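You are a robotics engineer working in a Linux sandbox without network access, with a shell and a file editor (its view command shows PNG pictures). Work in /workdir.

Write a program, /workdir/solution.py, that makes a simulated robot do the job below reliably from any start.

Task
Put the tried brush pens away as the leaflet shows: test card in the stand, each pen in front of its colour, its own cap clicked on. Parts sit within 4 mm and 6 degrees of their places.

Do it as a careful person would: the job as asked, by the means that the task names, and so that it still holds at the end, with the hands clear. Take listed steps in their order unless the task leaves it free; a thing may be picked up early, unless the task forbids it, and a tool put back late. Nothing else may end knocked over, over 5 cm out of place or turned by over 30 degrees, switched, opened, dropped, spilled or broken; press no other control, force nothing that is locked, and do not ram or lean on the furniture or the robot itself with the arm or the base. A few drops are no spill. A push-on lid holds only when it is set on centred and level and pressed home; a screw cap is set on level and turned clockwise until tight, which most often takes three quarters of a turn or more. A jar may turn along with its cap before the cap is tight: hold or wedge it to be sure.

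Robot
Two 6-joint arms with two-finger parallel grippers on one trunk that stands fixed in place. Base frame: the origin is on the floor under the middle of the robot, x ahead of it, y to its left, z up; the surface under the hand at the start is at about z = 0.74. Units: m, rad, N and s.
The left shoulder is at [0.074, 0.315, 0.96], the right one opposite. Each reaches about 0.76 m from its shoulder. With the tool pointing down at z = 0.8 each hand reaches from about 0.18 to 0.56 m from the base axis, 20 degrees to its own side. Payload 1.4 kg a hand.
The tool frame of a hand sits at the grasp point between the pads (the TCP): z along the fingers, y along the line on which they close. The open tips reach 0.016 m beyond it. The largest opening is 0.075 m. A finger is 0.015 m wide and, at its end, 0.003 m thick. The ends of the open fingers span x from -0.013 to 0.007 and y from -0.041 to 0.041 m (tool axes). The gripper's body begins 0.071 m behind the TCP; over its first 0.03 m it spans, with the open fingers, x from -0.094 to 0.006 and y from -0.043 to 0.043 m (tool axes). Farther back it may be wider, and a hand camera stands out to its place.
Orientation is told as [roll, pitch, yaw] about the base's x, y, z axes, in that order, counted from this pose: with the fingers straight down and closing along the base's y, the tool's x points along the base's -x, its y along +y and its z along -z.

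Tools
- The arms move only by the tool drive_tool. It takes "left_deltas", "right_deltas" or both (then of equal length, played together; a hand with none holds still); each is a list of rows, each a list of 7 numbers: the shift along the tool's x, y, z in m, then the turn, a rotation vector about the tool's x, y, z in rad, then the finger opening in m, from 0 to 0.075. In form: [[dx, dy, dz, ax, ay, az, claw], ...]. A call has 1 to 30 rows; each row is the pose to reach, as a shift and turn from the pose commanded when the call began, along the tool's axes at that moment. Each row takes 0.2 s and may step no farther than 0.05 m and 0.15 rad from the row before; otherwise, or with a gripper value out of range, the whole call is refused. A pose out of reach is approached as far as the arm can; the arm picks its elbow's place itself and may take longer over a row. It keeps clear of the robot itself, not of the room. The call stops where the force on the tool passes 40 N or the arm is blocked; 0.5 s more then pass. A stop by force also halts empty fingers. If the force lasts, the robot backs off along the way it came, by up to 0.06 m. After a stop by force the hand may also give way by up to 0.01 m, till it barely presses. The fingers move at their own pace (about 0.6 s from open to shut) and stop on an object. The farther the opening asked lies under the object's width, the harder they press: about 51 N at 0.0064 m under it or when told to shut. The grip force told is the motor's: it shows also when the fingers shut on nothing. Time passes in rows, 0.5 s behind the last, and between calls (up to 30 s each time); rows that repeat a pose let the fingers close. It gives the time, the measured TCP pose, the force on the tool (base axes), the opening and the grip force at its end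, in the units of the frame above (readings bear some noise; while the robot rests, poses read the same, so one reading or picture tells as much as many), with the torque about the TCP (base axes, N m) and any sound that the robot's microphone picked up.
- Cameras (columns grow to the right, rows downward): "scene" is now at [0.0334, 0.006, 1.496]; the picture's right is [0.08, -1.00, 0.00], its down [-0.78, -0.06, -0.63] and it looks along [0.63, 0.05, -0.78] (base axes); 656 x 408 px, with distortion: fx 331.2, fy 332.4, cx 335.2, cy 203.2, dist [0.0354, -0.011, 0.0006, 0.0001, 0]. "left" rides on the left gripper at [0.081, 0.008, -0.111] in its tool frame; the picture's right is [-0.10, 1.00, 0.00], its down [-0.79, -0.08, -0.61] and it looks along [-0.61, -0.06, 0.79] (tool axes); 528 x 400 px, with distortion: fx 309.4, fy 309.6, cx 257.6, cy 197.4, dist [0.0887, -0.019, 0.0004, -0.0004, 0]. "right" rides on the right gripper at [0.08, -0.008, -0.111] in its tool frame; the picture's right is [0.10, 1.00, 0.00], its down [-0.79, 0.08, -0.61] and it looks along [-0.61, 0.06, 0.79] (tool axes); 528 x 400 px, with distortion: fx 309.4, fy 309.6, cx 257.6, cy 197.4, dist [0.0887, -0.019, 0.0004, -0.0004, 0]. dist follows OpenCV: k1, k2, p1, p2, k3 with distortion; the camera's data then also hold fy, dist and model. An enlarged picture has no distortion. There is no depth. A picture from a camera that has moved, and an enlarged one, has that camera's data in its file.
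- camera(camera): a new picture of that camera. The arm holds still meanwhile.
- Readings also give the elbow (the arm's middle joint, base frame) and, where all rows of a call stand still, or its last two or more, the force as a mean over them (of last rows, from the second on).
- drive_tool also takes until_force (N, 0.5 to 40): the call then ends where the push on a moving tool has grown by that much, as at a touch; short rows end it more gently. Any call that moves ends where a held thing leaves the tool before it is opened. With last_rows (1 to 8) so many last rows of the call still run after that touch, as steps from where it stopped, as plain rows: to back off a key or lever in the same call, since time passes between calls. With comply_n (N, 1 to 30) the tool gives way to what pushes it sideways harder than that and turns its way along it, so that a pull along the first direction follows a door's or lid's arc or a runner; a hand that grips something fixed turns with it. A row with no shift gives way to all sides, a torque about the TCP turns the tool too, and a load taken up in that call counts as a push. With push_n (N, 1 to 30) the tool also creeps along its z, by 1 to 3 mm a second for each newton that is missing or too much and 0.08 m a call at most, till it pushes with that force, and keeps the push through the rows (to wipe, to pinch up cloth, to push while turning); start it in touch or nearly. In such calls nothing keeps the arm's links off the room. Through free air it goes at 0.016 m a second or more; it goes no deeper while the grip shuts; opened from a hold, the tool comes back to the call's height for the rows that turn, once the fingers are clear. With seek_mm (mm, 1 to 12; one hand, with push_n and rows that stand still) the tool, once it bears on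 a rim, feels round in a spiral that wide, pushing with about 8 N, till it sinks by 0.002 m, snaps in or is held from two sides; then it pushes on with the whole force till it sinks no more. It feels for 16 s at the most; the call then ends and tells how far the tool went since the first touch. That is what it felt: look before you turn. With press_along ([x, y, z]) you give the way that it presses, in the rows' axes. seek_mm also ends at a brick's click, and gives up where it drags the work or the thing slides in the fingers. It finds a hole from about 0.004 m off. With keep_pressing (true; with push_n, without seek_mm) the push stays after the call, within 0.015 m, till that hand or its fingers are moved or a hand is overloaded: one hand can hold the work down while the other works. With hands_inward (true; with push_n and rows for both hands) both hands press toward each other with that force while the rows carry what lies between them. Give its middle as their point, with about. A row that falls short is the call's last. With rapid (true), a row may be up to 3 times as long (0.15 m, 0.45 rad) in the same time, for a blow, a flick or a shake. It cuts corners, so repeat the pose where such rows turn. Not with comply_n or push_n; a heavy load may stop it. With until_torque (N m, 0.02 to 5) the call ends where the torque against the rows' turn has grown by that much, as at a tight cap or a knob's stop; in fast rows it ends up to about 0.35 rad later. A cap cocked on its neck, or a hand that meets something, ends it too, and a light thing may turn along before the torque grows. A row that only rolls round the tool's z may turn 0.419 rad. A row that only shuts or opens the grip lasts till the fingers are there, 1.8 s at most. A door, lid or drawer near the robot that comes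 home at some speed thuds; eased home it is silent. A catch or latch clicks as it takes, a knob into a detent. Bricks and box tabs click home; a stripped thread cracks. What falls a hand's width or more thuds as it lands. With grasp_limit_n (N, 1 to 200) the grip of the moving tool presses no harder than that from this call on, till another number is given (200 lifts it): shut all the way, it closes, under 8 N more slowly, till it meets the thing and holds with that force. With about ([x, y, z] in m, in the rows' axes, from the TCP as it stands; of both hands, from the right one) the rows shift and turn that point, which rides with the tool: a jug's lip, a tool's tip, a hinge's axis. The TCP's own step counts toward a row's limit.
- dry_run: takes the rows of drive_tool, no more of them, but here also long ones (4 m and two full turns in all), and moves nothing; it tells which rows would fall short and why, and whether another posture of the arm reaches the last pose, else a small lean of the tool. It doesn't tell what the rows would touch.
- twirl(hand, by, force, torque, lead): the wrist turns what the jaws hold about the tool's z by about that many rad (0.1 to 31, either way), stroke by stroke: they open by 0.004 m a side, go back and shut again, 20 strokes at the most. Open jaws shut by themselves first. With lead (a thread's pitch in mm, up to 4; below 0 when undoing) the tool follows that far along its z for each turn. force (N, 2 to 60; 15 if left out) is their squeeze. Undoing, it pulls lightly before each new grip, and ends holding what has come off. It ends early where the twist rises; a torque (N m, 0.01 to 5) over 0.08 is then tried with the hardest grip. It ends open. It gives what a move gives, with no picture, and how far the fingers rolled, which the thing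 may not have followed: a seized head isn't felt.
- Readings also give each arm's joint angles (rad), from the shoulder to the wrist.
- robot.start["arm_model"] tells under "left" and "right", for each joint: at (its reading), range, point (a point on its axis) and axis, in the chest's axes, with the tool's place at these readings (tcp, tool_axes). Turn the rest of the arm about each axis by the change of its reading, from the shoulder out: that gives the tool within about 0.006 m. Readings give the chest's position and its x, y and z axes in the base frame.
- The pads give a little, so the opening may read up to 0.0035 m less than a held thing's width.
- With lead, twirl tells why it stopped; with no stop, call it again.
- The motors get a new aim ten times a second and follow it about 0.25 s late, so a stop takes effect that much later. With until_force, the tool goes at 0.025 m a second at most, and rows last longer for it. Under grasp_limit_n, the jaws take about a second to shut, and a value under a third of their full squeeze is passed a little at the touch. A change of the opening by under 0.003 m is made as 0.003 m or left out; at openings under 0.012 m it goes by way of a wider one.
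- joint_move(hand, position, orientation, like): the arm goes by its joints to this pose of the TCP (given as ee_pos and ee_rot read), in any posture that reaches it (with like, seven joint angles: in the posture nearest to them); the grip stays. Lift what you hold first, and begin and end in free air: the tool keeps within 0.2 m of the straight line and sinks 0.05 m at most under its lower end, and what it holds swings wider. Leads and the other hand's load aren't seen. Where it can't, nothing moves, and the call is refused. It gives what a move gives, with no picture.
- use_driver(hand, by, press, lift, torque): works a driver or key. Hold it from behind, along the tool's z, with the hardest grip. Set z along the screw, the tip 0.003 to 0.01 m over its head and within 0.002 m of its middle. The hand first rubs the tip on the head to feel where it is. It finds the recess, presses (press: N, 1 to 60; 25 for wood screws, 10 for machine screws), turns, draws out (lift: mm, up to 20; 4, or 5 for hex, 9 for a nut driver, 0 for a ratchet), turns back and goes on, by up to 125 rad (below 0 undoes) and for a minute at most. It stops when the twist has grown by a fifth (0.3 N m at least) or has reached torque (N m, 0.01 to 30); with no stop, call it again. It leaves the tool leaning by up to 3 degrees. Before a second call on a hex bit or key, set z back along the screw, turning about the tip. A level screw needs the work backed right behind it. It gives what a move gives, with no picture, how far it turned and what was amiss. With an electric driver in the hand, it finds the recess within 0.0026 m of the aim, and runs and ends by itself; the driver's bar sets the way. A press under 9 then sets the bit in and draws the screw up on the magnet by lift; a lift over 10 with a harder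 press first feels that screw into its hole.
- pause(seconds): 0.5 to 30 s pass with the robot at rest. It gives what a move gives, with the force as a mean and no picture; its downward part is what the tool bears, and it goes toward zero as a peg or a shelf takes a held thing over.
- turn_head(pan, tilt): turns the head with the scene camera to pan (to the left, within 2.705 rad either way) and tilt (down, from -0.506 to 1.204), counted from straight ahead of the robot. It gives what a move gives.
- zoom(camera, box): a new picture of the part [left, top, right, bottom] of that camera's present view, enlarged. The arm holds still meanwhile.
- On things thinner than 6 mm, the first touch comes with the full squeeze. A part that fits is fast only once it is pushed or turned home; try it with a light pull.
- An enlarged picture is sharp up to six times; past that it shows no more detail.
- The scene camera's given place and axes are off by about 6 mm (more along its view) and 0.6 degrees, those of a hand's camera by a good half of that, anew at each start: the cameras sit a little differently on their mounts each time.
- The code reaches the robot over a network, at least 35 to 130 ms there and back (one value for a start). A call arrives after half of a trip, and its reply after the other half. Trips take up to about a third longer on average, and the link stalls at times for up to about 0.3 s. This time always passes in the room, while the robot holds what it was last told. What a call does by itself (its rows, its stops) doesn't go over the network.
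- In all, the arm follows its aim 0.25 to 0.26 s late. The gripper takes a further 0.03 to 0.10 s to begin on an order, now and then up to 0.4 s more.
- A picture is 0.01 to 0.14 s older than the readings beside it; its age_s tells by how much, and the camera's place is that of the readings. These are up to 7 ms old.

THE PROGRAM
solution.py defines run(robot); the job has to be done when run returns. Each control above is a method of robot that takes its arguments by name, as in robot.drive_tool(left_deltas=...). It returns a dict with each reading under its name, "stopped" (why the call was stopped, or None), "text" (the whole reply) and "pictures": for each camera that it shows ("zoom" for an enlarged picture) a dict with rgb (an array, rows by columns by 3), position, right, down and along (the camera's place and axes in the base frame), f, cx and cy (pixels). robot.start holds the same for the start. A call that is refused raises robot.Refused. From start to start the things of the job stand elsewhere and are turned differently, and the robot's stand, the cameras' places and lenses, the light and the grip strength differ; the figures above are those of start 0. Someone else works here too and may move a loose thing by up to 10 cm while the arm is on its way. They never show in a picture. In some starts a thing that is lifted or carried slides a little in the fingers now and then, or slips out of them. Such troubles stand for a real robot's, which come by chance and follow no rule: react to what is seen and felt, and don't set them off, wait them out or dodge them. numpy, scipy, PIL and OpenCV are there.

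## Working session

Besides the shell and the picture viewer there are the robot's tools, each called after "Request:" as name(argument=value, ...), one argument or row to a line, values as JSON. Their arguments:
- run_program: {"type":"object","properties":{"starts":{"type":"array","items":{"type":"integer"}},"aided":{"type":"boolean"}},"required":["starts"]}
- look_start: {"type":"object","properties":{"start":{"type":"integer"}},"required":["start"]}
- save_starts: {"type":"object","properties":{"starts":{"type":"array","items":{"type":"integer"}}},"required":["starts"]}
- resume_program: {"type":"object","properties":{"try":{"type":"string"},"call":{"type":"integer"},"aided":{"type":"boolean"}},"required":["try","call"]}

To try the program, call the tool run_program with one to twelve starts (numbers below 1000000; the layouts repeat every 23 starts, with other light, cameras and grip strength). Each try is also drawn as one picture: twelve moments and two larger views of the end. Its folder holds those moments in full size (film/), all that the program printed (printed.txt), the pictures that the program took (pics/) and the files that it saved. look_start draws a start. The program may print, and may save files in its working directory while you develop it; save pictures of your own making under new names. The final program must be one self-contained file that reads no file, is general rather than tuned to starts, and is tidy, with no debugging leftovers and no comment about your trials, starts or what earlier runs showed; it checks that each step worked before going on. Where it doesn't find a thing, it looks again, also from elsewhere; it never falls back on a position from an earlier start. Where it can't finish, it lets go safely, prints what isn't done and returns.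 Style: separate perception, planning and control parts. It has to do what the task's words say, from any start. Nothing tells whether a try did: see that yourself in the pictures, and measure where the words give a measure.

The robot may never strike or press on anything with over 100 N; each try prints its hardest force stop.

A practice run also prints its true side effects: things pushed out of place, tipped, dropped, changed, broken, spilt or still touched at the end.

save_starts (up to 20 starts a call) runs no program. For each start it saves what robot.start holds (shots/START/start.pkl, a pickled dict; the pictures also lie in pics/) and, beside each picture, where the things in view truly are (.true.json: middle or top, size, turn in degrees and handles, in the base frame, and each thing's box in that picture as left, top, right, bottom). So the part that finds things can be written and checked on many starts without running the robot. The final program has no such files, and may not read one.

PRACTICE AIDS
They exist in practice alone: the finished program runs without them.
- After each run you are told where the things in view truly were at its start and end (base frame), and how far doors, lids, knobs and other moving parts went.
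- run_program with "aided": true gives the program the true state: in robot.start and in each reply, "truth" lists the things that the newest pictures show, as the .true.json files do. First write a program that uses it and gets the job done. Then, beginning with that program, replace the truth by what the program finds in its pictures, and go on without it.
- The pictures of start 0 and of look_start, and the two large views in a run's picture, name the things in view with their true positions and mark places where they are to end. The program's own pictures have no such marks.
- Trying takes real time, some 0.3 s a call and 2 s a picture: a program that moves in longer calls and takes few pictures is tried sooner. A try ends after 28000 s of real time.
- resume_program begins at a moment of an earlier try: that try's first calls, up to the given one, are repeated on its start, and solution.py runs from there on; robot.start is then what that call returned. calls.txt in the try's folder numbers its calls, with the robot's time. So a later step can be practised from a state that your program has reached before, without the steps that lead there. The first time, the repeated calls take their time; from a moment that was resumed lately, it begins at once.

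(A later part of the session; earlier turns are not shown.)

```bash
cd /workdir; cat parts/00_base.py parts/10_shapes.py
```

```text
"""Put the brush pens away: card into the stand, pens into their holes, caps on.

The file has five parts: geometry, perception, planning, control and the job.
The world frame is the base frame as the head camera sees it, levelled on the stand.
"""
import itertools
import math

import cv2
import numpy as np
from scipy.optimize import least_squares
from scipy.spatial import ConvexHull
from scipy.spatial.transform import Rotation

# =============================================================================
# Geometry: the parts, rigid motions and the arms
# =============================================================================

HANDS = ("left", "right")
UP = np.array([0.0, 0.0, 1.0])
TABLE_Z = 0.74
STAND_Z = 0.78

# The stand's frame lies on its top, in the middle of the row of holes.
HOLES = np.array([[0.0, 0.042 * (2.5 - i), 0.0] for i in range(6)])
HOLE_RADIUS = 0.0073
SLOT_X, SLOT_WIDTH, SLOT_LENGTH = 0.0455, 0.004, 0.252
STAND_FRONT, STAND_BACK, STAND_LENGTH = -0.025, 0.060, 0.276

CARD_LENGTH, CARD_HEIGHT, CARD_THICKNESS = 0.250, 0.124, 0.003


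class Setback(Exception):
    """A step did not work out; it may be tried again."""


def unit(v):
    v = np.asarray(v, float)
    return v / np.maximum(np.linalg.norm(v, axis=-1, keepdims=True), 1e-12)


def norm(v):
    return np.linalg.norm(v, axis=-1)


def dot(a, b):
    return (np.asarray(a) * np.asarray(b)).sum(-1)


def across(v, axis):
    """The part of v that is square to a unit axis."""
    return v - dot(v, axis)[..., None] * axis


def rotation(v):
    v = np.array(v, float)
    return Rotation.from_rotvec(v.reshape(-1, 3)).as_matrix().reshape(v.shape + (3,))


def turn_of(matrix):
    return Rotation.from_matrix(matrix.reshape(-1, 3, 3)).as_rotvec().reshape(matrix.shape[:-1])


def about(axis, angle):
    """Rotations about the x (0), y (1) or z (2) axis."""
    angle = np.asarray(angle, float)
    i, j = (axis + 1) % 3, (axis + 2) % 3
    matrix = np.zeros(angle.shape + (3, 3))
    matrix[..., axis, axis] = 1.0
    matrix[..., i, i] = matrix[..., j, j] = np.cos(angle)
    matrix[..., j, i] = np.sin(angle)
    matrix[..., i, j] = -np.sin(angle)
    return matrix


def turn_between(a, b):
    """The least rotation that takes the direction a to b."""
    axis = np.cross(a, b)
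    return rotation(unit(axis) * math.atan2(norm(axis), dot(a, b)))


def pose(matrix=np.eye(3), position=(0.0, 0.0, 0.0)):
    matrix, position = np.asarray(matrix), np.asarray(position)
    result = np.zeros(np.broadcast_shapes(matrix.shape[:-2], position.shape[:-1]) + (4, 4))
    result[..., :3, :3], result[..., :3, 3], result[..., 3, 3] = matrix, position, 1.0
    return result


def axes(x, y, z):
    return np.stack(np.broadcast_arrays(x, y, z), axis=-1)


def upright_on(z, position):
    """A pose with the given z axis."""
    z = unit(z)
    x = unit(across(np.eye(3)[np.argmin(abs(z))], z))
    return pose(axes(x, np.cross(z, x), z), position)


def inverse(frame):
    back = np.swapaxes(frame[..., :3, :3], -1, -2)
    return pose(back, -(back @ frame[..., :3, 3:])[..., 0])


def place(frame, points):
    """Points (n by 3) of a frame, or of many frames, in the frame's parent."""
    points = np.asarray(points, float)
    if points.ndim == 1:
        return frame[..., :3, :3] @ points + frame[..., :3, 3]
    return points @ np.swapaxes(frame[..., :3, :3], -1, -2) + frame[..., None, :3, 3]


def shifted(frame, offset):
    return pose(frame[..., :3, :3], frame[..., :3, 3] + offset)


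def nudge(x):
    """The pose made of a shift x[:3] and a rotation vector x[3:]."""
    return pose(rotation(x[..., 3:]), x[..., :3])


def gap(a, b):
    """Shift and turn from pose a to pose b, in their parent's axes."""
    turn = turn_of(b[..., :3, :3] @ np.swapaxes(a[..., :3, :3], -1, -2))
    return np.concatenate([b[..., :3, 3] - a[..., :3, 3], turn], axis=-1)


def between(a, b, share):
    step = gap(a, b) * np.asarray(share)[..., None]
    return pose(rotation(step[..., 3:]) @ a[:3, :3], a[:3, 3] + step[..., :3])


def squared_up(frame):
    u, _, vt = np.linalg.svd(frame[:3, :3])
    return pose(u @ vt, frame[:3, 3])


TOOL_DOWN = np.diag([-1.0, 1.0, -1.0])
TOOL_AHEAD = np.array([[0.0, 0.0, 1.0], [0.0, 1.0, 0.0], [-1.0, 0.0, 0.0]])


def pointing(position, yaw, pitch, roll=0.0):
    """A tool pose from its heading, its dip below the level and its roll."""
    return pose(about(2, yaw) @ about(1, pitch) @ about(0, roll) @ TOOL_AHEAD, position)


def reported_pose(reply, hand):
    matrix = Rotation.from_euler("xyz", reply[hand + "_ee_rot"]).as_matrix()
    return pose(matrix @ TOOL_DOWN, reply[hand + "_ee_pos"])


def picture_pose(picture):
    return squared_up(pose(axes(picture["right"], picture["down"], picture["along"]),
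                           picture["position"]))


class Arm:
    """Kinematics of an arm, as read and as it truly stands.

    Joints: yaw, shoulder, elbow, wrist pitch, wrist yaw, roll. The errors are those of
    the base (6), the joints' zeros (6), their sag per N m (6) and the camera's mount (6).
    """

    JOINT_AXES = (2, 1, 1, 1, 2, 0)
    LINKS = np.array([[0, 0, 0], [0.02, 0, 0], [0, 0, 0.264], [0.245, 0, 0.06],
                      [0.074, 0, 0], [0, 0, 0]])
    FLANGE = np.array([0.1663, 0.0, -0.044])
    STRAIGHT_ELBOW = math.atan2(0.06, 0.245)
    LOW = np.array([-2.2, -1.536, STRAIGHT_ELBOW + 0.09, -1.536, -1.536, -2.059])
    HIGH = np.array([2.2, 2.059, 3.054, 1.536, 1.536, 2.059])
    MASSES = np.array([1.47, 0.98, 0.47, 0.4, 0.7])
    USUAL_ERRORS = np.r_[np.zeros(12), 0, 0.001, 0.0003, 0.008, 0.016, 0.01, np.zeros(6)]
    ERROR_SPREAD = np.r_[[0.01] * 3, [0.015] * 3, 0.02, 0.02, 0.02, 0.05, 0.05, 0.05,
                         1e-6, 0.0005, 0.0007, 0.003, 0.006, 0.006, [0.002] * 3, [0.005] * 3]

    def __init__(self, hand, start):
        self.hand = hand
        self.side = 1.0 if hand == "left" else -1.0
        self.origin = np.array([0.06, 0.3 * self.side, 0.96])
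        self.errors = self.USUAL_ERRORS.copy()
        side = self.side
        self.given_mount = squared_up(pose(
            [[-0.0976 * side, -0.7869, -0.6094], [0.9952, -0.0773 * side, -0.0597 * side],
             [0.0, -0.6123, 0.7906]], [0.0805, 0.0077 * side, -0.1104]))
        self.lens = start["pictures"][hand]

    # ---- as read

    def chain(self, q):
        """Each link's rotation and joint point from the arm's origin, and the tool's pose."""
        q = np.asarray(q, float) - [0, 0, math.pi / 2, 0, 0, 0]
        matrix, point = np.eye(3), np.zeros(q.shape[:-1] + (3,))
        matrices, points = [], []
        for i, axis in enumerate(self.JOINT_AXES):
            point = point + matrix @ self.LINKS[i]
            matrix = matrix @ about(axis, q[..., i])
            matrices.append(matrix)
            points.append(point)
        tool = pose(matrix @ TOOL_AHEAD, point + matrix @ self.FLANGE)
        return np.stack(matrices, -3), np.stack(points, -2), tool

    def joint_axes(self, matrices):
        return np.stack([matrices[..., i, :, a] for i, a in enumerate(self.JOINT_AXES)], -2)

    def read_pose(self, q):
        return shifted(self.chain(q)[2], self.origin)

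    def jacobian(self, q, point=(0.0, 0.0, 0.0)):
        """How a point of the tool shifts and turns with each joint (6 by 6)."""
        matrices, points, tool = self.chain(q)
        directions = self.joint_axes(matrices)
        return np.hstack([np.cross(directions, place(tool, point) - points), directions]).T

    def joints_in(self, reply):
        """The joint angles of a reply, sharpened with its finer tool pose."""
        j, side = reply[self.hand + "_joint angles"], self.side
        q = np.array([-side * j[0], j[1], j[3], j[4], side * (j[5] - math.pi / 2), -side * j[6]])
        weights = np.array([3.0, 3.0, 3.0, 1.0, 1.0, 1.0])
        miss = weights * gap(self.read_pose(q), reported_pose(reply, self.hand))
        matrix = weights[:, None] * self.jacobian(q)
        return q + np.linalg.solve(matrix.T @ matrix + np.eye(6), matrix.T @ miss)

    def joint_list(self, q):
        """Joint angles in the robot's own order and signs."""
        side = self.side
        return [float(v) for v in (-side * q[0], q[1], 0.0, q[2], q[3],
                                   math.pi / 2 + side * q[4], -side * q[5])]

    def inverse_kinematics(self, tool):
        """Joints for tool poses given from the arm's origin, and the reach left over."""
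        x, z = tool[..., :3, 0], tool[..., :3, 2]
        wrist = tool[..., :3, 3] - self.FLANGE[0] * z + self.FLANGE[2] * x
        yaw = np.arctan2(wrist[..., 1], wrist[..., 0])
        c, s = np.cos(yaw), np.sin(yaw)
        wrist_yaw = np.arcsin(np.clip(z[..., 1] * c - z[..., 0] * s, -1, 1))
        dip = np.arctan2(-z[..., 2], z[..., 0] * c + z[..., 1] * s)
        back = np.stack([np.sin(dip) * c, np.sin(dip) * s, np.cos(dip)], -1)
        roll = np.arctan2(dot(x, np.cross(back, z)), -dot(x, back))
        out = norm(wrist[..., :2]) - self.LINKS[1, 0] - self.LINKS[4, 0] * np.cos(dip)
        rise = wrist[..., 2] + self.LINKS[4, 0] * np.sin(dip)
        upper, fore, span = norm(self.LINKS[2]), norm(self.LINKS[3]), np.hypot(out, rise)
        bend = np.arccos(np.clip((span ** 2 - upper ** 2 - fore ** 2) / (2 * upper * fore), -1, 1))
        shoulder = np.arctan2(out, rise) - np.arctan2(fore * np.sin(bend), upper + fore * np.cos(bend))
        elbow = bend + self.STRAIGHT_ELBOW
        pitch = (dip - shoulder - elbow + 1.5 * math.pi) % (2 * math.pi) - math.pi
        return np.stack([yaw, shoulder, elbow, pitch, wrist_yaw, roll], -1), upper + fore - span

    # ---- as it truly stands

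    def weight_torques(self, q):
        matrices, points, tool = self.chain(q)
        middles = np.concatenate([(points[..., 1:4, :] + points[..., 2:5, :]) / 2, points[..., 4:5, :],
                                  place(tool, [[-0.035, 0.0, -0.09]])], -2)
        weights = 9.81 * np.cumsum(self.MASSES[::-1])[::-1]
        moments = 9.81 * np.flip(np.cumsum(np.flip(middles * self.MASSES[:, None], -2), -2), -2)
        levers = moments - weights[:, None] * points[..., 1:, :]
        torques = dot(np.cross(levers, -UP), self.joint_axes(matrices)[..., 1:, :])
        return np.concatenate([np.zeros(torques.shape[:-1] + (1,)), torques], -1)

    def slip(self, q):
        """How far each joint truly stands beyond its reading."""
        return self.errors[6:12] + self.errors[12:18] * self.weight_torques(q)

    @property
    def base(self):
        return shifted(nudge(self.errors[:6]), self.origin)

    @property
    def mount(self):
        return self.given_mount @ nudge(self.errors[18:])

    def tool(self, q):
        return self.base @ self.chain(q + self.slip(q))[2]

    def camera(self, q):
        return self.tool(q) @ self.mount

    def solve(self, tool):
        """The readings at which the tool truly has a pose, and how much room is left.

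        The room is the least distance to a joint's end in rad; it is negative out of reach.
        """
        true, spare = self.inverse_kinematics(inverse(self.base) @ tool)
        q = true - self.slip(true)
        room = np.minimum(np.minimum(q, true) - self.LOW, self.HIGH - np.maximum(q, true)).min(-1)
        return q, np.where(spare > 0, room, np.minimum(room, 10 * spare))


# ---- convex solids, for hiding things in pictures and for keeping clear of them

SIDES = 12


def solid(corners):
    """The planes of the convex hull of some corners, as SIDES rows of normal and offset."""
    planes = np.unique(ConvexHull(corners).equations.round(5), axis=0)
    if len(planes) > SIDES:
        raise ValueError("too many sides")
    return planes[np.arange(SIDES) % len(planes)]


def box_corners(low, high):
    return np.array(list(itertools.product(*zip(low, high))), float)


def moved_solids(frame, solids):
    normals = solids[..., :3] @ frame[:3, :3].T
    return np.concatenate([normals, (solids[..., 3] - normals @ frame[:3, 3])[..., None]], -1)


def box(frame, low, high):
    return moved_solids(frame, solid(box_corners(low, high)))


def distance_to_solids(points, solids):
    """A lower bound of each point's distance to the nearest solid; negative inside."""
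    flat = points.reshape(-1, 3).astype(np.float32)
    nearest = np.full(len(flat), np.inf, np.float32)
    for planes in np.asarray(solids, np.float32):
        np.minimum(nearest, (planes[:, :3] @ flat.T + planes[:, 3:]).max(0), out=nearest)
    return nearest.reshape(points.shape[:-1])


def hidden_by(solids, eye, points, margin=0.0):
    """Which points a solid, grown by a margin, hides from the eye."""
    hidden = np.zeros(len(points), bool)
    for planes in solids:
        start = planes[:, :3] @ eye + planes[:, 3] - margin
        slope = (points - eye) @ planes[:, :3].T
        cross = -start / np.where(abs(slope) < 1e-9, 1e-9, slope)
        enter = np.where(slope < 0, cross, 0.0).max(1)
        leave = np.where(slope >= 0, cross, 1.0).min(1)
        hidden |= enter < np.minimum(leave, 1.0)
    return hidden


def chain_of_balls(start, end, radius, spacing):
    """Rows of centre and radius along a line."""
    count = max(2, int(math.ceil(norm(np.subtract(end, start)) / spacing)) + 1)
    return np.c_[np.linspace(start, end, count), np.full(count, radius)]


class Gripper:
    """The gripper's shape in the tool frame at one opening."""

    FINGER_TIP = np.array([[0.008, 0.0, 0.011], [-0.012, 0.0, 0.011],
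                           [0.008, 0.003, 0.011], [-0.012, 0.003, 0.011]])
    FINGER_ROOT = np.array([[0.014, 0.0, -0.055], [-0.094, 0.0, -0.055],
                            [0.014, 0.030, -0.055], [-0.094, 0.030, -0.055]])
    _made = {}

    @classmethod
    def at(cls, opening):
        key = round(opening, 3)
        if key not in cls._made:
            cls._made[key] = cls(key)
        return cls._made[key]

    def __init__(self, opening):
        fingers, probes = [], []
        for side in (1.0, -1.0):
            tip, root = ((corners + [0, opening / 2, 0]) * [1, side, 1]
                         for corners in (self.FINGER_TIP, self.FINGER_ROOT))
            fingers.append(solid(np.vstack([tip, root])))
            for share in (0.0, 0.12, 0.25, 0.45, 0.7, 1.0):
                a, b, c, d = tip + share * (root - tip)
                probes += [a, b, c, d, (a + b) / 2, (c + d) / 2]
        half = max(0.05, opening / 2 + 0.036)
        body = box_corners([-0.094, -half, -0.092], [0.014, half, -0.055])
        motor = box_corners([-0.094, -0.03, -0.115], [-0.014, 0.03, -0.092])
        camera = box_corners([0.074, -0.024, -0.138], [0.106, 0.024, -0.106])
        stalk = box_corners([-0.014, -0.016, -0.132], [0.074, 0.016, -0.12])
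        self.fingers = np.array(fingers)
        self.front = np.array(fingers + [solid(body)])
        self.solids = np.array(fingers + [solid(c) for c in (body, motor, camera, stalk)])
        edges = np.array([(a + b) / 2 for a, b in itertools.combinations(body, 2)])
        points = np.vstack([probes, body, np.unique(edges, axis=0), motor, camera])
        self.probes = np.vstack([np.c_[points, np.zeros(len(points))],
                                 chain_of_balls([0.0, 0, -0.126], [0.07, 0, -0.126], 0.012, 0.02),
                                 chain_of_balls([-0.044, 0, -0.11], [-0.044, 0, -0.17], 0.033, 0.02)])
```

```bash
cd /workdir; cat parts/20_vision.py; cat lib.py; cat src/dog.py; cat mock.py
```

```text
# =============================================================================
# Perception
# =============================================================================

def project_with_lens(lens, points):
    """Pixels of points, given in the camera's frame, in its plain picture."""
    xy = points[..., :2] / np.maximum(points[..., 2:], 1e-3)
    r2 = np.minimum(dot(xy, xy), 2.0)[..., None]
    xy = xy * (1 + lens["dist"][0] * r2 + lens["dist"][1] * r2 ** 2)
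    return xy * [lens["f"], lens["fy"]] + [lens["cx"], lens["cy"]]


class View:
    """A white-balanced picture without distortion, with its camera's pose in the world."""

    def __init__(self, picture, frame, white=(1.0, 1.0, 1.0), screens=()):
        self.f = np.array([picture["f"], picture.get("fy", picture["f"])])
        self.centre = np.array([picture["cx"], picture["cy"]])
        rgb = np.ascontiguousarray(picture["rgb"])
        if picture.get("dist") is not None:
            matrix = np.array([[self.f[0], 0, self.centre[0]], [0, self.f[1], self.centre[1]], [0, 0, 1]])
            rgb = cv2.undistort(rgb, matrix, np.asarray(picture["dist"], float))
        self.rgb = cv2.GaussianBlur(rgb.astype(np.float32), (0, 0), 0.7) / np.float32(white) / 255
        self.size = np.array(rgb.shape[1::-1])
        self.frame = frame
        self.screens = list(screens)

    @property
    def eye(self):
        return self.frame[:3, 3]

    def local(self, points):
        return (points - self.eye) @ self.frame[:3, :3]

    def project(self, points):
        local = self.local(points)
        return local[..., :2] / np.maximum(local[..., 2:], 1e-3) * self.f + self.centre

    def pixels_per_metre(self, points):
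        return self.f[0] / np.maximum(self.local(points)[..., 2], 1e-3)

    def ray(self, pixels):
        xy = (np.asarray(pixels) - self.centre) / self.f
        return unit(np.concatenate([xy, np.ones(xy.shape[:-1] + (1,))], -1) @ self.frame[:3, :3].T)

    def at_height(self, pixels, z):
        ray = self.ray(pixels)
        return self.eye + ray * ((z - self.eye[2]) / ray[..., 2:])

    def holds(self, pixels, border=2.0):
        return ((pixels > border) & (pixels < self.size - 1 - border)).all(-1)

    def shows(self, points, margin=0.001):
        """Which points lie in the picture and are not behind a known screen."""
        return (self.holds(self.project(points)) & (self.local(points)[:, 2] > 0.02)
                & ~hidden_by(self.screens, self.eye, points, margin))

    def sample(self, pixels, image=None):
        """Values of the picture at an array (rows, columns, 2) of pixels."""
        pixels = np.asarray(pixels, np.float32)
        return cv2.remap(self.rgb if image is None else image, pixels[..., 0], pixels[..., 1],
                         cv2.INTER_LINEAR, borderMode=cv2.BORDER_REPLICATE)


def white_of(pictures):
    """A camera's colour cast, from the bright, pale parts of its pictures."""
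    rgb = np.vstack([p["rgb"][::4, ::4].reshape(-1, 3) for p in pictures]).astype(float) + 1
    level = rgb.mean(1)
    usable = rgb[(level > np.percentile(level, 45)) & (rgb.max(1) < 250)]
    if len(usable) < 200:
        usable = rgb[level > np.percentile(level, 45)]
    white = np.median(usable / usable.mean(1, keepdims=True), axis=0)
    return white * np.percentile(level, 75) / 200


# ---- fitting outlines to edges

def profiles(view, pixels, normals, reach):
    """Colours along each outward normal, every half pixel, and their offsets."""
    offsets = np.arange(-math.ceil(reach + 4), math.ceil(reach + 4) + 0.1, 0.5)
    return view.sample(pixels[:, None] + offsets[:, None] * normals[:, None]), offsets


def peak_of(strength, offsets):
    """Where each row is greatest, between samples, and the index there."""
    index = np.clip(strength.argmax(1), 1, len(offsets) - 2)
    rows = np.arange(len(index))
    a, b, c = (strength[rows, index + k] for k in (-1, 0, 1))
    shift = np.clip((a - c) / np.minimum(2 * (a - 2 * b + c), -1e-9), -1, 1)
    return offsets[index] + shift * (offsets[1] - offsets[0]), index


def beside(values, index, shift):
    return values[np.arange(len(index)), np.clip(index + shift, 0, values.shape[1] - 1)]


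def dark_edges(view, pixels, normals, reach):
    """The edges where something dark gives way to the stand's pale top."""
    rgb, offsets = profiles(view, pixels, normals, reach.max())
    grey = rgb.mean(-1)
    rise = np.zeros_like(grey)
    rise[:, 2:-2] = grey[:, 4:] - grey[:, :-4]
    found, index = peak_of(rise * (abs(offsets) <= reach[:, None] + 0.5), offsets)
    inner, outer = beside(grey, index, -3), beside(rgb, index, 5)
    pale = (outer.min(1) > 0.6 * outer.max(1)) & (outer.mean(1) > 0.35)
    return found, pale & (inner < 0.87 * outer.mean(1)) & (abs(found) <= reach + 0.5)


class Fit:
    """The result of fit_outline: parameters, their covariance, and the edges that agree."""

    def __init__(self, x, covariance, agree, sought):
        self.x, self.covariance, self.agree, self.sought = x, covariance, agree, sought

    @property
    def support(self):
        return sum(a.sum() for a in self.agree) / max(1, sum(s.sum() for s in self.sought))

    @property
    def count(self):
        return int(sum(a.sum() for a in self.agree))


def fit_outline(views, outline, find_edges, spread, reaches, noise=0.0002):
    """Fit parameters x, zero at first and known to a spread, so that an outline meets edges.

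    outline(x, view) gives points, a second point along the outline for each, one inside it,
    and which of them to seek. The search narrows through the reaches (in metres).
    """
    spread = np.asarray(spread, float)
    x, prior = np.zeros(len(spread)), np.diag(1 / spread ** 2)
    hessian, agree, sought = prior, [], []
    for reach in reaches:
        terms, sought = [], []
        for view in views:
            points, onward, inside, wanted = outline(x, view)
            pixels, scale = view.project(points), view.pixels_per_metre(points)
            normals = unit(view.project(onward) - pixels)[:, ::-1] * [1, -1]
            normals *= np.where(dot(normals, view.project(inside) - pixels) > 0, -1, 1)[:, None]
            wanted = wanted & view.shows(points)
            found, valid = np.zeros(len(points)), np.zeros(len(points), bool)
            if wanted.any():
                found[wanted], valid[wanted] = find_edges(
                    view, pixels[wanted], normals[wanted], np.clip(reach * scale[wanted], 1.5, 60))
            terms.append((view, normals, dot(pixels, normals) + found, valid, scale))
            sought.append(wanted)

        def misses(at):
            return np.concatenate([(dot(view.project(outline(at, view)[0]), normals) - edge) / scale
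                                   for view, normals, edge, _, scale in terms])

        valid = np.concatenate([term[3] for term in terms])
        sigma = noise + 0.35 / np.concatenate([term[4] for term in terms])
        miss = misses(x)
        steps = np.diag(np.minimum(spread, 1e-3) * 0.02)
        slopes = np.stack([(misses(x + step) - miss) / step.sum() for step in steps], 1)
        change = np.zeros(len(x))
        for tolerance in (reach, reach / 2, reach / 4, reach / 6):
            weight = valid / (1 + ((miss + slopes @ change) / np.maximum(tolerance, 1.5 * sigma)) ** 2) ** 2
            weight = weight / (2 * sigma) ** 2
            hessian = prior + slopes.T @ (slopes * weight[:, None])
            change = -np.linalg.solve(hessian, prior @ x + slopes.T @ (weight * miss))
        x = x + change
        good = valid & (abs(miss + slopes @ change) < 2 * sigma)
        agree = np.split(good, np.cumsum([len(s) for s in sought])[:-1])
    return Fit(x, np.linalg.inv(hessian), agree, sought)


# ---- the stand

def stand_outline():
    """Rims of the holes and sides of the slot: points, onward points, inside points, and
    for each its hole's number (6 for the slot)."""
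    angles = np.linspace(0, 2 * math.pi, 20, endpoint=False)
    ring = np.c_[np.cos(angles), np.sin(angles), 0 * angles]
    rims = (HOLES[:, None] + HOLE_RADIUS * ring).reshape(-1, 3)
    outward = [np.tile(ring, (6, 1))]
    sides = []
    for side in (-1.0, 1.0):
        y = np.linspace(-1, 1, 30) * (SLOT_LENGTH / 2 - 0.005)
        sides.append(np.c_[np.full(30, SLOT_X + side * SLOT_WIDTH / 2), y, 0 * y])
        outward.append(np.tile([side, 0, 0], (30, 1)))
    points, outward = np.vstack([rims] + sides), np.vstack(outward)
    owner = np.r_[np.repeat(np.arange(6), 20), np.full(60, 6)]
    return points, points + 1e-4 * np.cross(UP, outward), points - 1e-3 * outward, owner


STAND_OUTLINE = stand_outline()


def find_holes(view, low, high):
    """The pixels of the six holes, left to right, sought between two corners; or None."""
    step = 0.001
    x, y = np.meshgrid(np.arange(low[0], high[0], step), np.arange(low[1], high[1], step), indexing="ij")
    ground = np.stack([x, y, np.full(x.shape, STAND_Z)], -1)
    grey = cv2.GaussianBlur(view.sample(view.project(ground)).mean(-1), (0, 0), 1.0)
    around = cv2.morphologyEx(grey, cv2.MORPH_CLOSE, cv2.getStructuringElement(cv2.MORPH_ELLIPSE, (25, 25)))
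    dark = cv2.morphologyEx((grey < 0.74 * around).astype(np.uint8), cv2.MORPH_OPEN, np.ones((5, 5)))
    _, _, stats, centres = cv2.connectedComponentsWithStats(dark)
    round_ones = ((stats[:, 4] > 50) & (stats[:, 2:4].max(1) < 25)
                  & (stats[:, 4] > 0.55 * stats[:, 2] * stats[:, 3]))
    spots = np.asarray(low) + step * centres[round_ones][:, ::-1]
    best, least = None, 0.005
    for first, last in itertools.permutations(spots, 2):
        span = first - last
        if 0.165 < span[1] < 0.265 and abs(span[0]) < 0.7 * span[1]:
            distances = norm(np.linspace(first, last, 6)[:, None] - spots)
            if distances.min(1).max() < least:
                best, least = spots[distances.argmin(1)], distances.min(1).max()
    return None if best is None else view.project(np.c_[best, np.full(6, STAND_Z)])


def register_on_stand(view, stand, shift, turn, reaches, parts=range(7)):
    """Correct a view's pose, known to a shift and a turn, by the stand's holes and slot."""
    frame = view.frame
    wanted = np.isin(STAND_OUTLINE[3], list(parts))

    def outline(x, _):
        seen = frame @ inverse(frame @ nudge(x)) @ stand
        return [place(seen, points) for points in STAND_OUTLINE[:3]] + [wanted]

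    fit = fit_outline([view], outline, dark_edges, [shift] * 3 + [turn] * 3, reaches, noise=0.00005)
    return frame @ nudge(fit.x), fit


def sight_stand(view, stand):
    """The pose of a roughly known camera from the whole stand, and its covariance; or None."""
    pixels = find_holes(view, stand[:2, 3] - [0.12, 0.22], stand[:2, 3] + [0.12, 0.22])
    if pixels is None:
        return None
    rough, spread = view.frame, np.array([0.012] * 3 + [0.06] * 3)

    def misses(x):
        view.frame = rough @ nudge(x * spread)
        return np.r_[(view.project(place(stand, HOLES)) - pixels).ravel(), x]

    view.frame = rough @ nudge(least_squares(misses, np.zeros(6)).x * spread)
    view.frame, fit = register_on_stand(view, stand, 0.03, 0.15, (0.006, 0.004, 0.002, 0.0015, 0.001))
    return (view.frame, fit.covariance) if fit.count > 110 and fit.agree[0][120:].sum() > 20 else None


def locate_stand(view):
    """The stand's level pose in a view of the head camera, or None."""
    pixels = find_holes(view, (0.3, -0.5), (0.9, 0.5))
    if pixels is None:
        return None
    holes = view.at_height(pixels, STAND_Z)
    along = holes[0] - holes[-1]
    return pose(about(2, math.atan2(-along[0], along[1])), holes.mean(0))


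def calibrate(arm, sightings):
    """Fit an arm's errors to sightings: joint readings, camera pose and its covariance.

    Returns each sighting's remaining miss in standard deviations.
    """
    joints, frames, covariances = (np.array(part) for part in zip(*sightings))
    wobble = np.diag(np.array([0.0005] * 3 + [0.0012] * 3) ** 2)
    whiten = np.linalg.inv(np.linalg.cholesky(covariances + wobble))

    def misses(x):
        arm.errors = Arm.USUAL_ERRORS + x * Arm.ERROR_SPREAD
        miss = gap(np.eye(4), inverse(frames) @ arm.camera(joints))
        return np.r_[(whiten @ miss[..., None]).ravel(), x]

    start = (arm.errors - Arm.USUAL_ERRORS) / Arm.ERROR_SPREAD
    x = least_squares(misses, start, max_nfev=15).x
    x = least_squares(misses, x, loss="soft_l1", f_scale=2.5, max_nfev=15).x
    return np.sqrt((misses(x)[:-len(x)].reshape(-1, 6) ** 2).mean(1))
import glob,pickle,sys,json,time
for _f in sorted(glob.glob('/workdir/parts/*.py')): exec(compile(open(_f).read(),_f,'exec'))
np.set_printoptions(precision=4,suppress=True,linewidth=170)
import faulthandler
faulthandler.dump_traceback_later(WATCH, exit=True)
import pickle,sys,numpy as np
ns={};exec(open('solution.py').read(),ns)
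st=pickle.load(open('shots/0/start.pkl','rb'))
class R:
    start=st;Refused=RuntimeError;n=0
    def __getattr__(s,k):
        def f(**kw):
            R.n+=1;d=dict(st);d['pictures']=dict(st['pictures'],zoom=st['pictures']['scene']);return d
        return f
ns['dump']=lambda:None;ns['print']=lambda *a,**k:None
ns['run'](R());print('mock calls',R.n)
```

```bash
cd /workdir; cat src/ctl0.py src/cal0.py; cat t2.py; cat e3.py | head -80; ls shots/0 shots/0/pics; cat shots/0/pics/*scene.true.json | head -c 3000
```

```text
LOG=[]
class Rig:
    def __init__(s,robot):
        s.r=robot;s.last=robot.start
        s.cmd={h:read_pose(robot.start,h) for h in BASE};s.claw={h:0.075 for h in BASE}
    def q(s,h): return to_q(h,s.last[h+'_joint angles'])
    def T(s,h): return read_pose(s.last,h)
    def log(s,tag,r):
        if 'left_ee_pos' in r: s.last=r
        LOG.append(dict(tag=tag,cmd={h:s.cmd[h].copy() for h in BASE},r=r,last={k:v for k,v in s.last.items() if k!='pictures'}));return r
    def rows(s,h,Ts,claw=None,tag='',**kw):
        if claw is not None: s.claw[h]=claw
        r=None
        for _ in range(50):
            if not len(Ts): break
            I=inv(s.cmd[h]);rows=[]
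            for T in Ts[:30]:
                D=I@T;w=rotvec(D[:3,:3])
                if np.linalg.norm(w)>2.6: break
                rows.append([*map(float,D[:3,3]),*map(float,w),float(s.claw[h])])
            r=s.r.drive_tool(**{h+'_deltas':rows},**kw)
            s.cmd[h]=Ts[len(rows)-1];Ts=Ts[len(rows):]
            s.log(tag or 'drive '+h,r)
            if r['stopped']: print('STOP',r['text']);break
        return r
    def line(s,h,T,step=0.03,ang=0.12,**kw):
        A=s.cmd[h];w=rotvec(A[:3,:3].T@T[:3,:3]);d=T[:3,3]-A[:3,3]
        n=max(1,int(np.ceil(max(np.linalg.norm(d)/step,np.linalg.norm(w)/ang))))
        return s.rows(h,[pose(A[:3,:3]@rot(w*k/n),A[:3,3]+d*k/n) for k in range(1,n+1)],**kw)
    def go(s,h,T,**kw):
        a,b=ik(h,s.cmd[h])[0],ik(h,T)[0];n=1
        assert feasible(h,T,0.01,0.0),(h,ik(h,T))
        for _ in range(200):
            Ts=[fk(h,a+(b-a)*k/n) for k in range(n+1)];Ts[0]=s.cmd[h]
            if all(np.linalg.norm(B[:3,3]-A[:3,3])<0.04 and np.linalg.norm(rotvec(A[:3,:3].T@B[:3,:3]))<0.13 for A,B in zip(Ts,Ts[1:])): break
            n+=1
            assert n<200
        return s.rows(h,Ts[1:],**kw)
    def err(s,h,T):
        M=s.T(h);return np.r_[(M[:3,3]-T[:3,3])*1e3,np.degrees(rotvec(M[:3,:3]@T[:3,:3].T))]
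    def cam(s,c,tag=''): return s.log(tag or 'cam '+c,s.r.camera(camera=c))
    def zoom(s,c,box,tag=''): return s.log(tag or 'zoom '+c,s.r.zoom(camera=c,box=[int(b) for b in box]))
def dump(): pickle.dump(LOG,open('log.pkl','wb'))
def grav(h,q):
    T,P,A=chain(h,q)
    ms=[(1.47,(P[1]+P[2])/2,1),(0.98,(P[2]+P[3])/2,2),(0.47,(P[3]+P[4])/2,3),(0.4,P[4],4),(0.7,T[:3,3]-0.09*T[:3,2]-0.035*T[:3,0],5)]
    return np.array([sum(np.cross(c-P[j],[0,0,-9.81*m])@A[j] for m,c,k in ms if k>=j) for j in range(6)])
OFF0={'left':np.array([-16.1,-8.2,11.1,-67.,-25.4,-55.1])/1e3,'right':np.array([-15.7,11.9,-7.3,12.4,-31.2,-17.5])/1e3}
COMP0={'left':np.array([0,1.3,-0.4,7.8,19.9,13.3])/1e3,'right':np.array([0,.5,.2,8.2,14,6.8])/1e3}
def true_q(h,q): return q+OFF0[h]+COMP0[h]*grav(h,q)
def to_cmd(h,T):
    q=ik(h,T)[0];return fk(h,q-OFF0[h]-COMP0[h]*grav(h,q))
exec(open('lib.py').read())
st=pickle.load(open('shots/0/start.pkl','rb'));L=pickle.load(open('runs/006_start0/log.pkl','rb'))
sv=[e['r']['pictures'] for e in L if 'scene' in e['tag']]
w=white_of([sv[0]['scene']]);v=View(sv[6]['zoom'],picture_pose(sv[6]['zoom']),w);stand=locate_stand(v);print(w,stand[:3].ravel())
s=sight_stand(v,stand);print(gap(picture_pose(sv[6]['zoom']),s[0]),np.sqrt(np.diag(s[1])))
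for h in HANDS:
    arm=Arm(h,st);S=[];E=[e for e in L if e['tag']=='cal '+h];w=white_of([e['r']['pictures'][h] for e in E]);t=time.time()
    for e in E:
        q=arm.joints_in(e['last']);v=View(e['r']['pictures'][h],arm.camera(q),w,moved_solids(arm.tool(q),Gripper.at(0.075).front));s=sight_stand(v,stand)
        if s: S.append((q,)+s)
    print(h,len(S),time.time()-t,np.sqrt(np.diag(S[0][2])));r=calibrate(arm,S);print(r.round(1));print((arm.errors*1e3).round(1))
    m=np.array([gap(f,arm.camera(q)) for q,f,c in S]);print(m.std(0)*1e3)
    Q=np.array([arm.joints_in(e['last']) for e in E]);full=arm.tool(Q)
    for k in range(0,len(S)-5,4):
        arm.errors=Arm.USUAL_ERRORS.copy();calibrate(arm,S[k:k+6]);print('  subset',np.sqrt((gap(full,arm.tool(Q))**2).mean(0))*1e3)
    print(abs(arm.solve(arm.tool(Q))[0]-Q).max())
def run(robot):
    g=Rig(robot)
    def truth(r):
        for t in r.get('truth') or []:
            if not any(c in t['name'] for c in ('brush','pen cap')): print('   ',t)
    try:
        PARK={h:tool([0.2,0.52*s,1.0],0.9*s,np.pi/2) for h,s in (('left',1),('right',-1))}
        for h in BASE: g.go(h,PARK[h])
        truth(g.zoom('scene',[230,80,480,260]))
        for cl in (0.075,0.014):
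            for roll in np.linspace(-1.95,1.95,8):
                R=Rz(-1.5)@Rx(roll)@TOOL
                g.go('left',pose(R,np.array([0.30,-0.04,1.12])+0.044*R[:,0]),claw=cl);g.log('pause',robot.pause(seconds=1.0))
                g.zoom('scene',[100,100,460,330],'hull')
        g.go('left',PARK['left'],claw=0.0)
        for h,p,yaw in (('right',[0.53,-0.195,0.765],0.2),('left',[0.48,0.24,0.772],-0.2)):
            T=tool(p,yaw,0.9);U=T.copy();U[2,3]+=0.12
            g.go(h,to_cmd(h,U),claw=0.0);g.line(h,to_cmd(h,T));g.log('pause',robot.pause(seconds=1.0));g.cam(h)
            E_=T.copy();E_[0,3]+=0.04
            r=g.line(h,to_cmd(h,E_),step=0.004,until_force=12);print(h,r['stopped'],r[h+'_ft_force'],fk(h,true_q(h,g.q(h)))[:3,3]);g.cam(h)
            robot.joint_move(hand=h,position=list(T[:3,3]+[-0.02,0,0.03]),orientation=list(euler(T)));g.cmd[h]=pose(T[:3,:3],T[:3,3]+[-0.02,0,0.03])
            g.line(h,to_cmd(h,U));g.go(h,PARK[h])
        truth(g.zoom('scene',[230,80,480,260]))
    finally: dump()
shots/0:
pics
start.pkl

shots/0/pics:
000_left.json
000_left.png
000_left.true.json
000_right.json
000_right.png
000_right.true.json
000_scene.json
000_scene.png
000_scene.true.json
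{"time_s": 0.0, "things": [{"name": "pen test card", "centre": [0.577, -0.154, 0.808], "size": [0.25, 0.003, 0.124], "yaw": -85.0, "tilt": 2, "foot_top_z": [0.746, 0.87], "box": [362, 196, 467, 228]}, {"name": "red brush pen", "centre": [0.553, 0.522, 0.76], "size": [0.014, 0.014, 0.132], "yaw": -92.0, "tilt": 90, "foot_top_z": [0.752, 0.768], "box": [148, 196, 172, 235]}, {"name": "orange brush pen", "centre": [0.547, 0.363, 0.76], "size": [0.014, 0.014, 0.132], "yaw": -92.0, "tilt": 90, "foot_top_z": [0.752, 0.768], "box": [207, 202, 226, 241]}, {"name": "yellow brush pen", "centre": [0.55, 0.443, 0.76], "size": [0.014, 0.014, 0.132], "yaw": -92.0, "tilt": 90, "foot_top_z": [0.752, 0.768], "box": [178, 199, 199, 238]}, {"name": "green brush pen", "centre": [0.554, 0.562, 0.76], "size": [0.014, 0.014, 0.132], "yaw": -92.0, "tilt": 90, "foot_top_z": [0.752, 0.768], "box": [133, 195, 158, 234]}, {"name": "blue brush pen", "centre": [0.548, 0.403, 0.76], "size": [0.014, 0.014, 0.132], "yaw": -92.0, "tilt": 90, "foot_top_z": [0.752, 0.768], "box": [193, 200, 213, 240]}, {"name": "purple brush pen", "centre": [0.551, 0.482, 0.76], "size": [0.014, 0.014, 0.132], "yaw": -92.0, "tilt": 90, "foot_top_z": [0.752, 0.768], "box": [163, 198, 185, 237]}, {"name": "red pen cap", "centre": [0.358, -0.084, 0.77], "size": [0.015, 0.015, 0.045], "yaw": -128.0, "tilt": 0, "foot_top_z": [0.748, 0.793], "box": [380, 289, 389, 303]}, {"name": "orange pen cap", "centre": [0.424, -0.062, 0.755], "size": [0.015, 0.015, 0.045], "yaw": 123.0, "tilt": 90, "foot_top_z": [0.746, 0.764], "box": [367, 263, 382, 282]}, {"name": "yellow pen cap", "centre": [0.389, -0.045, 0.77], "size": [0.015, 0.015, 0.045], "yaw": -128.0, "tilt": 0, "foot_top_z": [0.748, 0.793], "box": [363, 275, 372, 289]}, {"name": "green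 pen cap", "centre": [0.398, -0.115, 0.77], "size": [0.015, 0.015, 0.045], "yaw": -128.0, "tilt": 0, "foot_top_z": [0.748, 0.793], "box": [393, 275, 401, 288]}, {"name": "blue pen cap", "centre": [0.42, -0.005, 0.77], "size": [0.015, 0.015, 0.045], "yaw": -128.0, "tilt": 0, "foot_top_z": [0.748, 0.793], "box": [347, 262, 355, 276]}, {"name": "purple pen cap", "centre": [0.459, -0.036, 0.77], "size": [0.015, 0.015, 0.045], "yaw": -128.0, "tilt": 0, "foot_top_z": [0.748, 0.793], "box": [360, 248, 368, 263]}, {"name": "notched pen rest", "centre": [0.533, 0.463, 0.749], "size": [0.25, 0.09, 0.019], "yaw": -92.0, "tilt": 0, "foot_top_z": [0.74, 0.759], "box": [129, 206, 232, 244]}, {"name": "wooden peg board", "centre": [0.409, -0.06, 0.75], "size": [0.14, 0.09, 0.02], "yaw": -128.0, "tilt": 0, "foot_top_z": [0.74, 0.76], "box": [339, 252, 407, 313]}]}
```

View /workdir/start0/pics/000_scene.png

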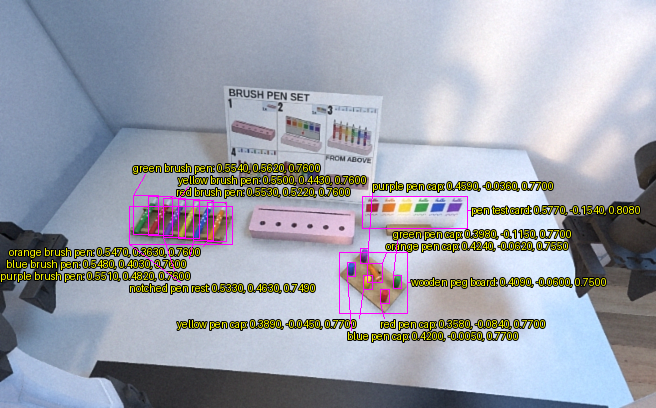

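```bash
cd /workdir; cat mont.py; ls runs/007_start0 runs/007_start0/pics runs/001_start0/pics runs/004_start0/pics| head -80; python3 - <<'E'
import json,glob
for s in range(23):
    T={}
    for f in glob.glob(f'shots/{s}/pics/*.true.json'):
        for t in json.load(open(f))['things']: T[t['name']]=t
    c=T.get('pen test card');r=T.get('notched pen rest');b=T.get('wooden peg board')
    ly=[(k.split()[0][0],t['centre'],t['yaw'],t['tilt']) for k,t in T.items() if 'cap' in k and t['tilt']>10]
    print(s,'card',c and (c['centre'][:2],c['yaw']),'rest',r and (r['centre'][:2],r['yaw']),'board',b and (b['centre'][:2],b['yaw']),len(ly),[k for k in T if 'brush' not in k and 'cap' not in k and k not in('pen test card','notched pen rest','wooden peg board')])
E
cat stands0.json | head -c 1500
```

```text
import sys
from PIL import Image, ImageDraw
def mont(files,out,cols=2,scale=1.0,label=True):
    ims=[Image.open(f).convert('RGB') for f in files]
    ims=[i.resize((int(i.width*scale),int(i.height*scale)),Image.LANCZOS) for i in ims]
    w=max(i.width for i in ims);h=max(i.height for i in ims)
    rows=(len(ims)+cols-1)//cols
    M=Image.new('RGB',(w*cols,h*rows))
    for k,i in enumerate(ims):
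        if label:
            d=ImageDraw.Draw(i); t='/'.join(files[k].split('/')[-3:]); d.rectangle([0,0,6*len(t)+4,12],fill=(0,0,0)); d.text((2,0),t,fill=(255,255,0))
        M.paste(i,((k%cols)*w,(k//cols)*h))
    M.save(out)
if __name__=='__main__':
    mont(sys.argv[4:],sys.argv[1],int(sys.argv[2]),float(sys.argv[3]))
runs/001_start0/pics:
000_left.json
000_left.png
000_right.json
000_right.png
000_scene.json
000_scene.png
001_zoom.json
001_zoom.png
002_zoom.json
002_zoom.png
003_zoom.json
003_zoom.png
004_zoom.json
004_zoom.png
005_zoom.json
005_zoom.png
006_zoom.json
006_zoom.png
007_zoom.json
007_zoom.png
008_zoom.json
008_zoom.png
009_zoom.json
009_zoom.png

runs/004_start0/pics:
000_left.json
000_left.png
000_right.json
000_right.png
000_scene.json
000_scene.png

runs/007_start0:
calls.txt
film
film.png
log.pkl
pics
printed.txt
solution.py

runs/007_start0/pics:
000_left.json
000_left.png
000_right.json
000_right.png
000_scene.json
000_scene.png
003_zoom.json
003_zoom.png
007_zoom.json
007_zoom.png
010_zoom.json
010_zoom.png
014_zoom.json
014_zoom.png
018_zoom.json
018_zoom.png
021_zoom.json
021_zoom.png
025_zoom.json
025_zoom.png
028_zoom.json
028_zoom.png
032_zoom.json
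032_zoom.png
037_zoom.json
037_zoom.png
041_zoom.json
041_zoom.png
044_zoom.json
044_zoom.png
048_zoom.json
048_zoom.png
051_zoom.json
051_zoom.png
055_zoom.json
055_zoom.png
0 card ([0.577, -0.154], -85.0) rest ([0.533, 0.463], -92.0) board ([0.409, -0.06], -128.0) 1 []
1 card ([0.689, -0.364], -80.0) rest ([0.526, 0.296], -81.0) board ([0.449, -0.18], -94.0) 4 []
2 card ([0.719, -0.392], -76.0) rest ([0.437, 0.19], -98.0) board ([0.453, -0.3], -69.0) 3 ['pink pen stand']
3 card ([0.743, -0.272], -62.0) rest ([0.51, 0.276], -102.0) board ([0.439, -0.155], -87.0) 1 ['pink pen stand']
4 card ([0.719, -0.323], -103.0) rest ([0.492, 0.286], -105.0) board ([0.443, -0.18], -89.0) 3 ['pink pen stand']
5 card ([0.74, -0.35], -85.0) rest ([0.572, 0.318], -79.0) board None 3 []
6 card ([0.776, -0.126], -63.0) rest ([0.526, 0.419], -119.0) board ([0.435, -0.023], -96.0) 2 ['pink pen stand']
7 card ([0.62, -0.354], -109.0) rest ([0.497, 0.238], -70.0) board ([0.423, -0.214], -103.0) 2 ['pink pen stand']
8 card ([0.697, -0.275], -122.0) rest ([0.41, 0.326], -66.0) board ([0.411, -0.215], -121.0) 1 ['pink pen stand']
9 card ([0.779, -0.197], -120.0) rest ([0.443, 0.375], -88.0) board ([0.386, -0.095], -90.0) 1 ['pink pen stand']
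10 card ([0.798, -0.316], -118.0) rest ([0.545, 0.325], -98.0) board ([0.511, -0.259], -121.0) 3 []
11 card ([0.664, -0.269], -115.0) rest ([0.497, 0.349], -63.0) board ([0.47, -0.248], -95.0) 2 ['pink pen stand']
12 card ([0.679, -0.302], -63.0) rest ([0.417, 0.323], -106.0) board ([0.439, -0.183], -96.0) 2 ['pink pen stand']
13 card ([0.684, -0.275], -83.0) rest ([0.511, 0.259], -79.0) board ([0.406, -0.334], -57.0) 1 ['pink pen stand']
14 card ([0.596, -0.311], -97.0) rest ([0.467, 0.335], -88.0) board ([0.389, -0.143], -91.0) 2 ['pink pen stand']
15 card ([0.669, -0.241], -116.0) rest ([0.504, 0.358], -101.0) board ([0.453, -0.169], -93.0) 2 []
16 card ([0.588, -0.351], -83.0) rest ([0.521, 0.315], -98.0) board ([0.417, -0.286], -86.0) 1 ['pink pen stand']
17 card ([0.732, -0.27], -65.0) rest ([0.572, 0.342], -97.0) board ([0.44, -0.222], -60.0) 1 []
18 card ([0.599, -0.228], -97.0) rest ([0.497, 0.394], -63.0) board ([0.446, -0.232], -57.0) 3 ['pink pen stand']
19 card ([0.651, -0.328], -88.0) rest ([0.449, 0.269], -110.0) board ([0.381, -0.231], -76.0) 2 []
20 card ([0.775, -0.343], -79.0) rest ([0.527, 0.306], -101.0) board ([0.477, -0.218], -69.0) 1 []
21 card ([0.706, -0.283], -74.0) rest ([0.397, 0.224], -107.0) board ([0.532, -0.249], -103.0) 1 ['pink pen stand']
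22 card ([0.723, -0.354], -78.0) rest ([0.513, 0.262], -88.0) board ([0.396, -0.165], -86.0) 1 ['pink pen stand']
{"0": [0.5280000000000002, 0.13399999999999973, -3.0000000000000004], "1": [0.6120000000000003, -0.016000000000000403, -2.0], "2": [0.5760000000000003, -0.07800000000000046, -3.0000000000000004], "3": [0.6320000000000003, 0.03599999999999964, -1.0], "4": [0.5240000000000002, -0.020000000000000406, -3.0000000000000004], "5": [0.6440000000000003, -0.02400000000000041, -3.0000000000000004], "6": [0.5880000000000003, 0.17199999999999976, -3.0000000000000004], "7": [0.5240000000000002, -0.062000000000000444, -2.0], "8": [0.5360000000000003, 0.03599999999999964, 7.0], "9": [0.5720000000000003, 0.08599999999999969, -2.0], "10": [0.5540000000000003, 0.3079999999999999, -10.0], "11": [0.5980000000000003, 0.011999999999999622, 3.0000000000000004], "12": [0.35400000000000004, 0.3079999999999999, -18.0], "13": [0.5420000000000003, -0.06000000000000044, -2.0], "14": [0.4020000000000001, 0.3179999999999999, 3.0000000000000004], "15": [0.5080000000000002, 0.3239999999999999, -12.000000000000002], "16": [0.5340000000000003, -0.062000000000000444, -4.0], "17": [0.5780000000000003, 0.3139999999999999, -8.0], "18": [0.5260000000000002, 0.06599999999999967, 1.0], "19": [0.3980000000000001, 0.26799999999999985, -21.0], "20": [0.46800000000000014, 0.2959999999999999, -12.000000000000002], "21": [0.4020000000000001, 0.19399999999999978, -16.0], "22": [0.5920000000000003, -0.0120000000000004, -2.0]}
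```

```bash
cd /workdir; python3 mont.py /tmp/m.png 2 1.0 runs/001_start0/pics/00[1-6]_zoom.png; python3 - <<'E'
from PIL import Image
ims=[Image.open(f'/workdir/shots/{s}/pics/000_scene.png').crop((100,70,560,330)) for s in (1,2,3,5,6,10,13,20,21)]
M=Image.new('RGB',(460*3,260*3))
for k,i in enumerate(ims): M.paste(i,(k%3*460,k//3*260))
M.save('/tmp/m2.png')
E
```

```text
(no output)
```

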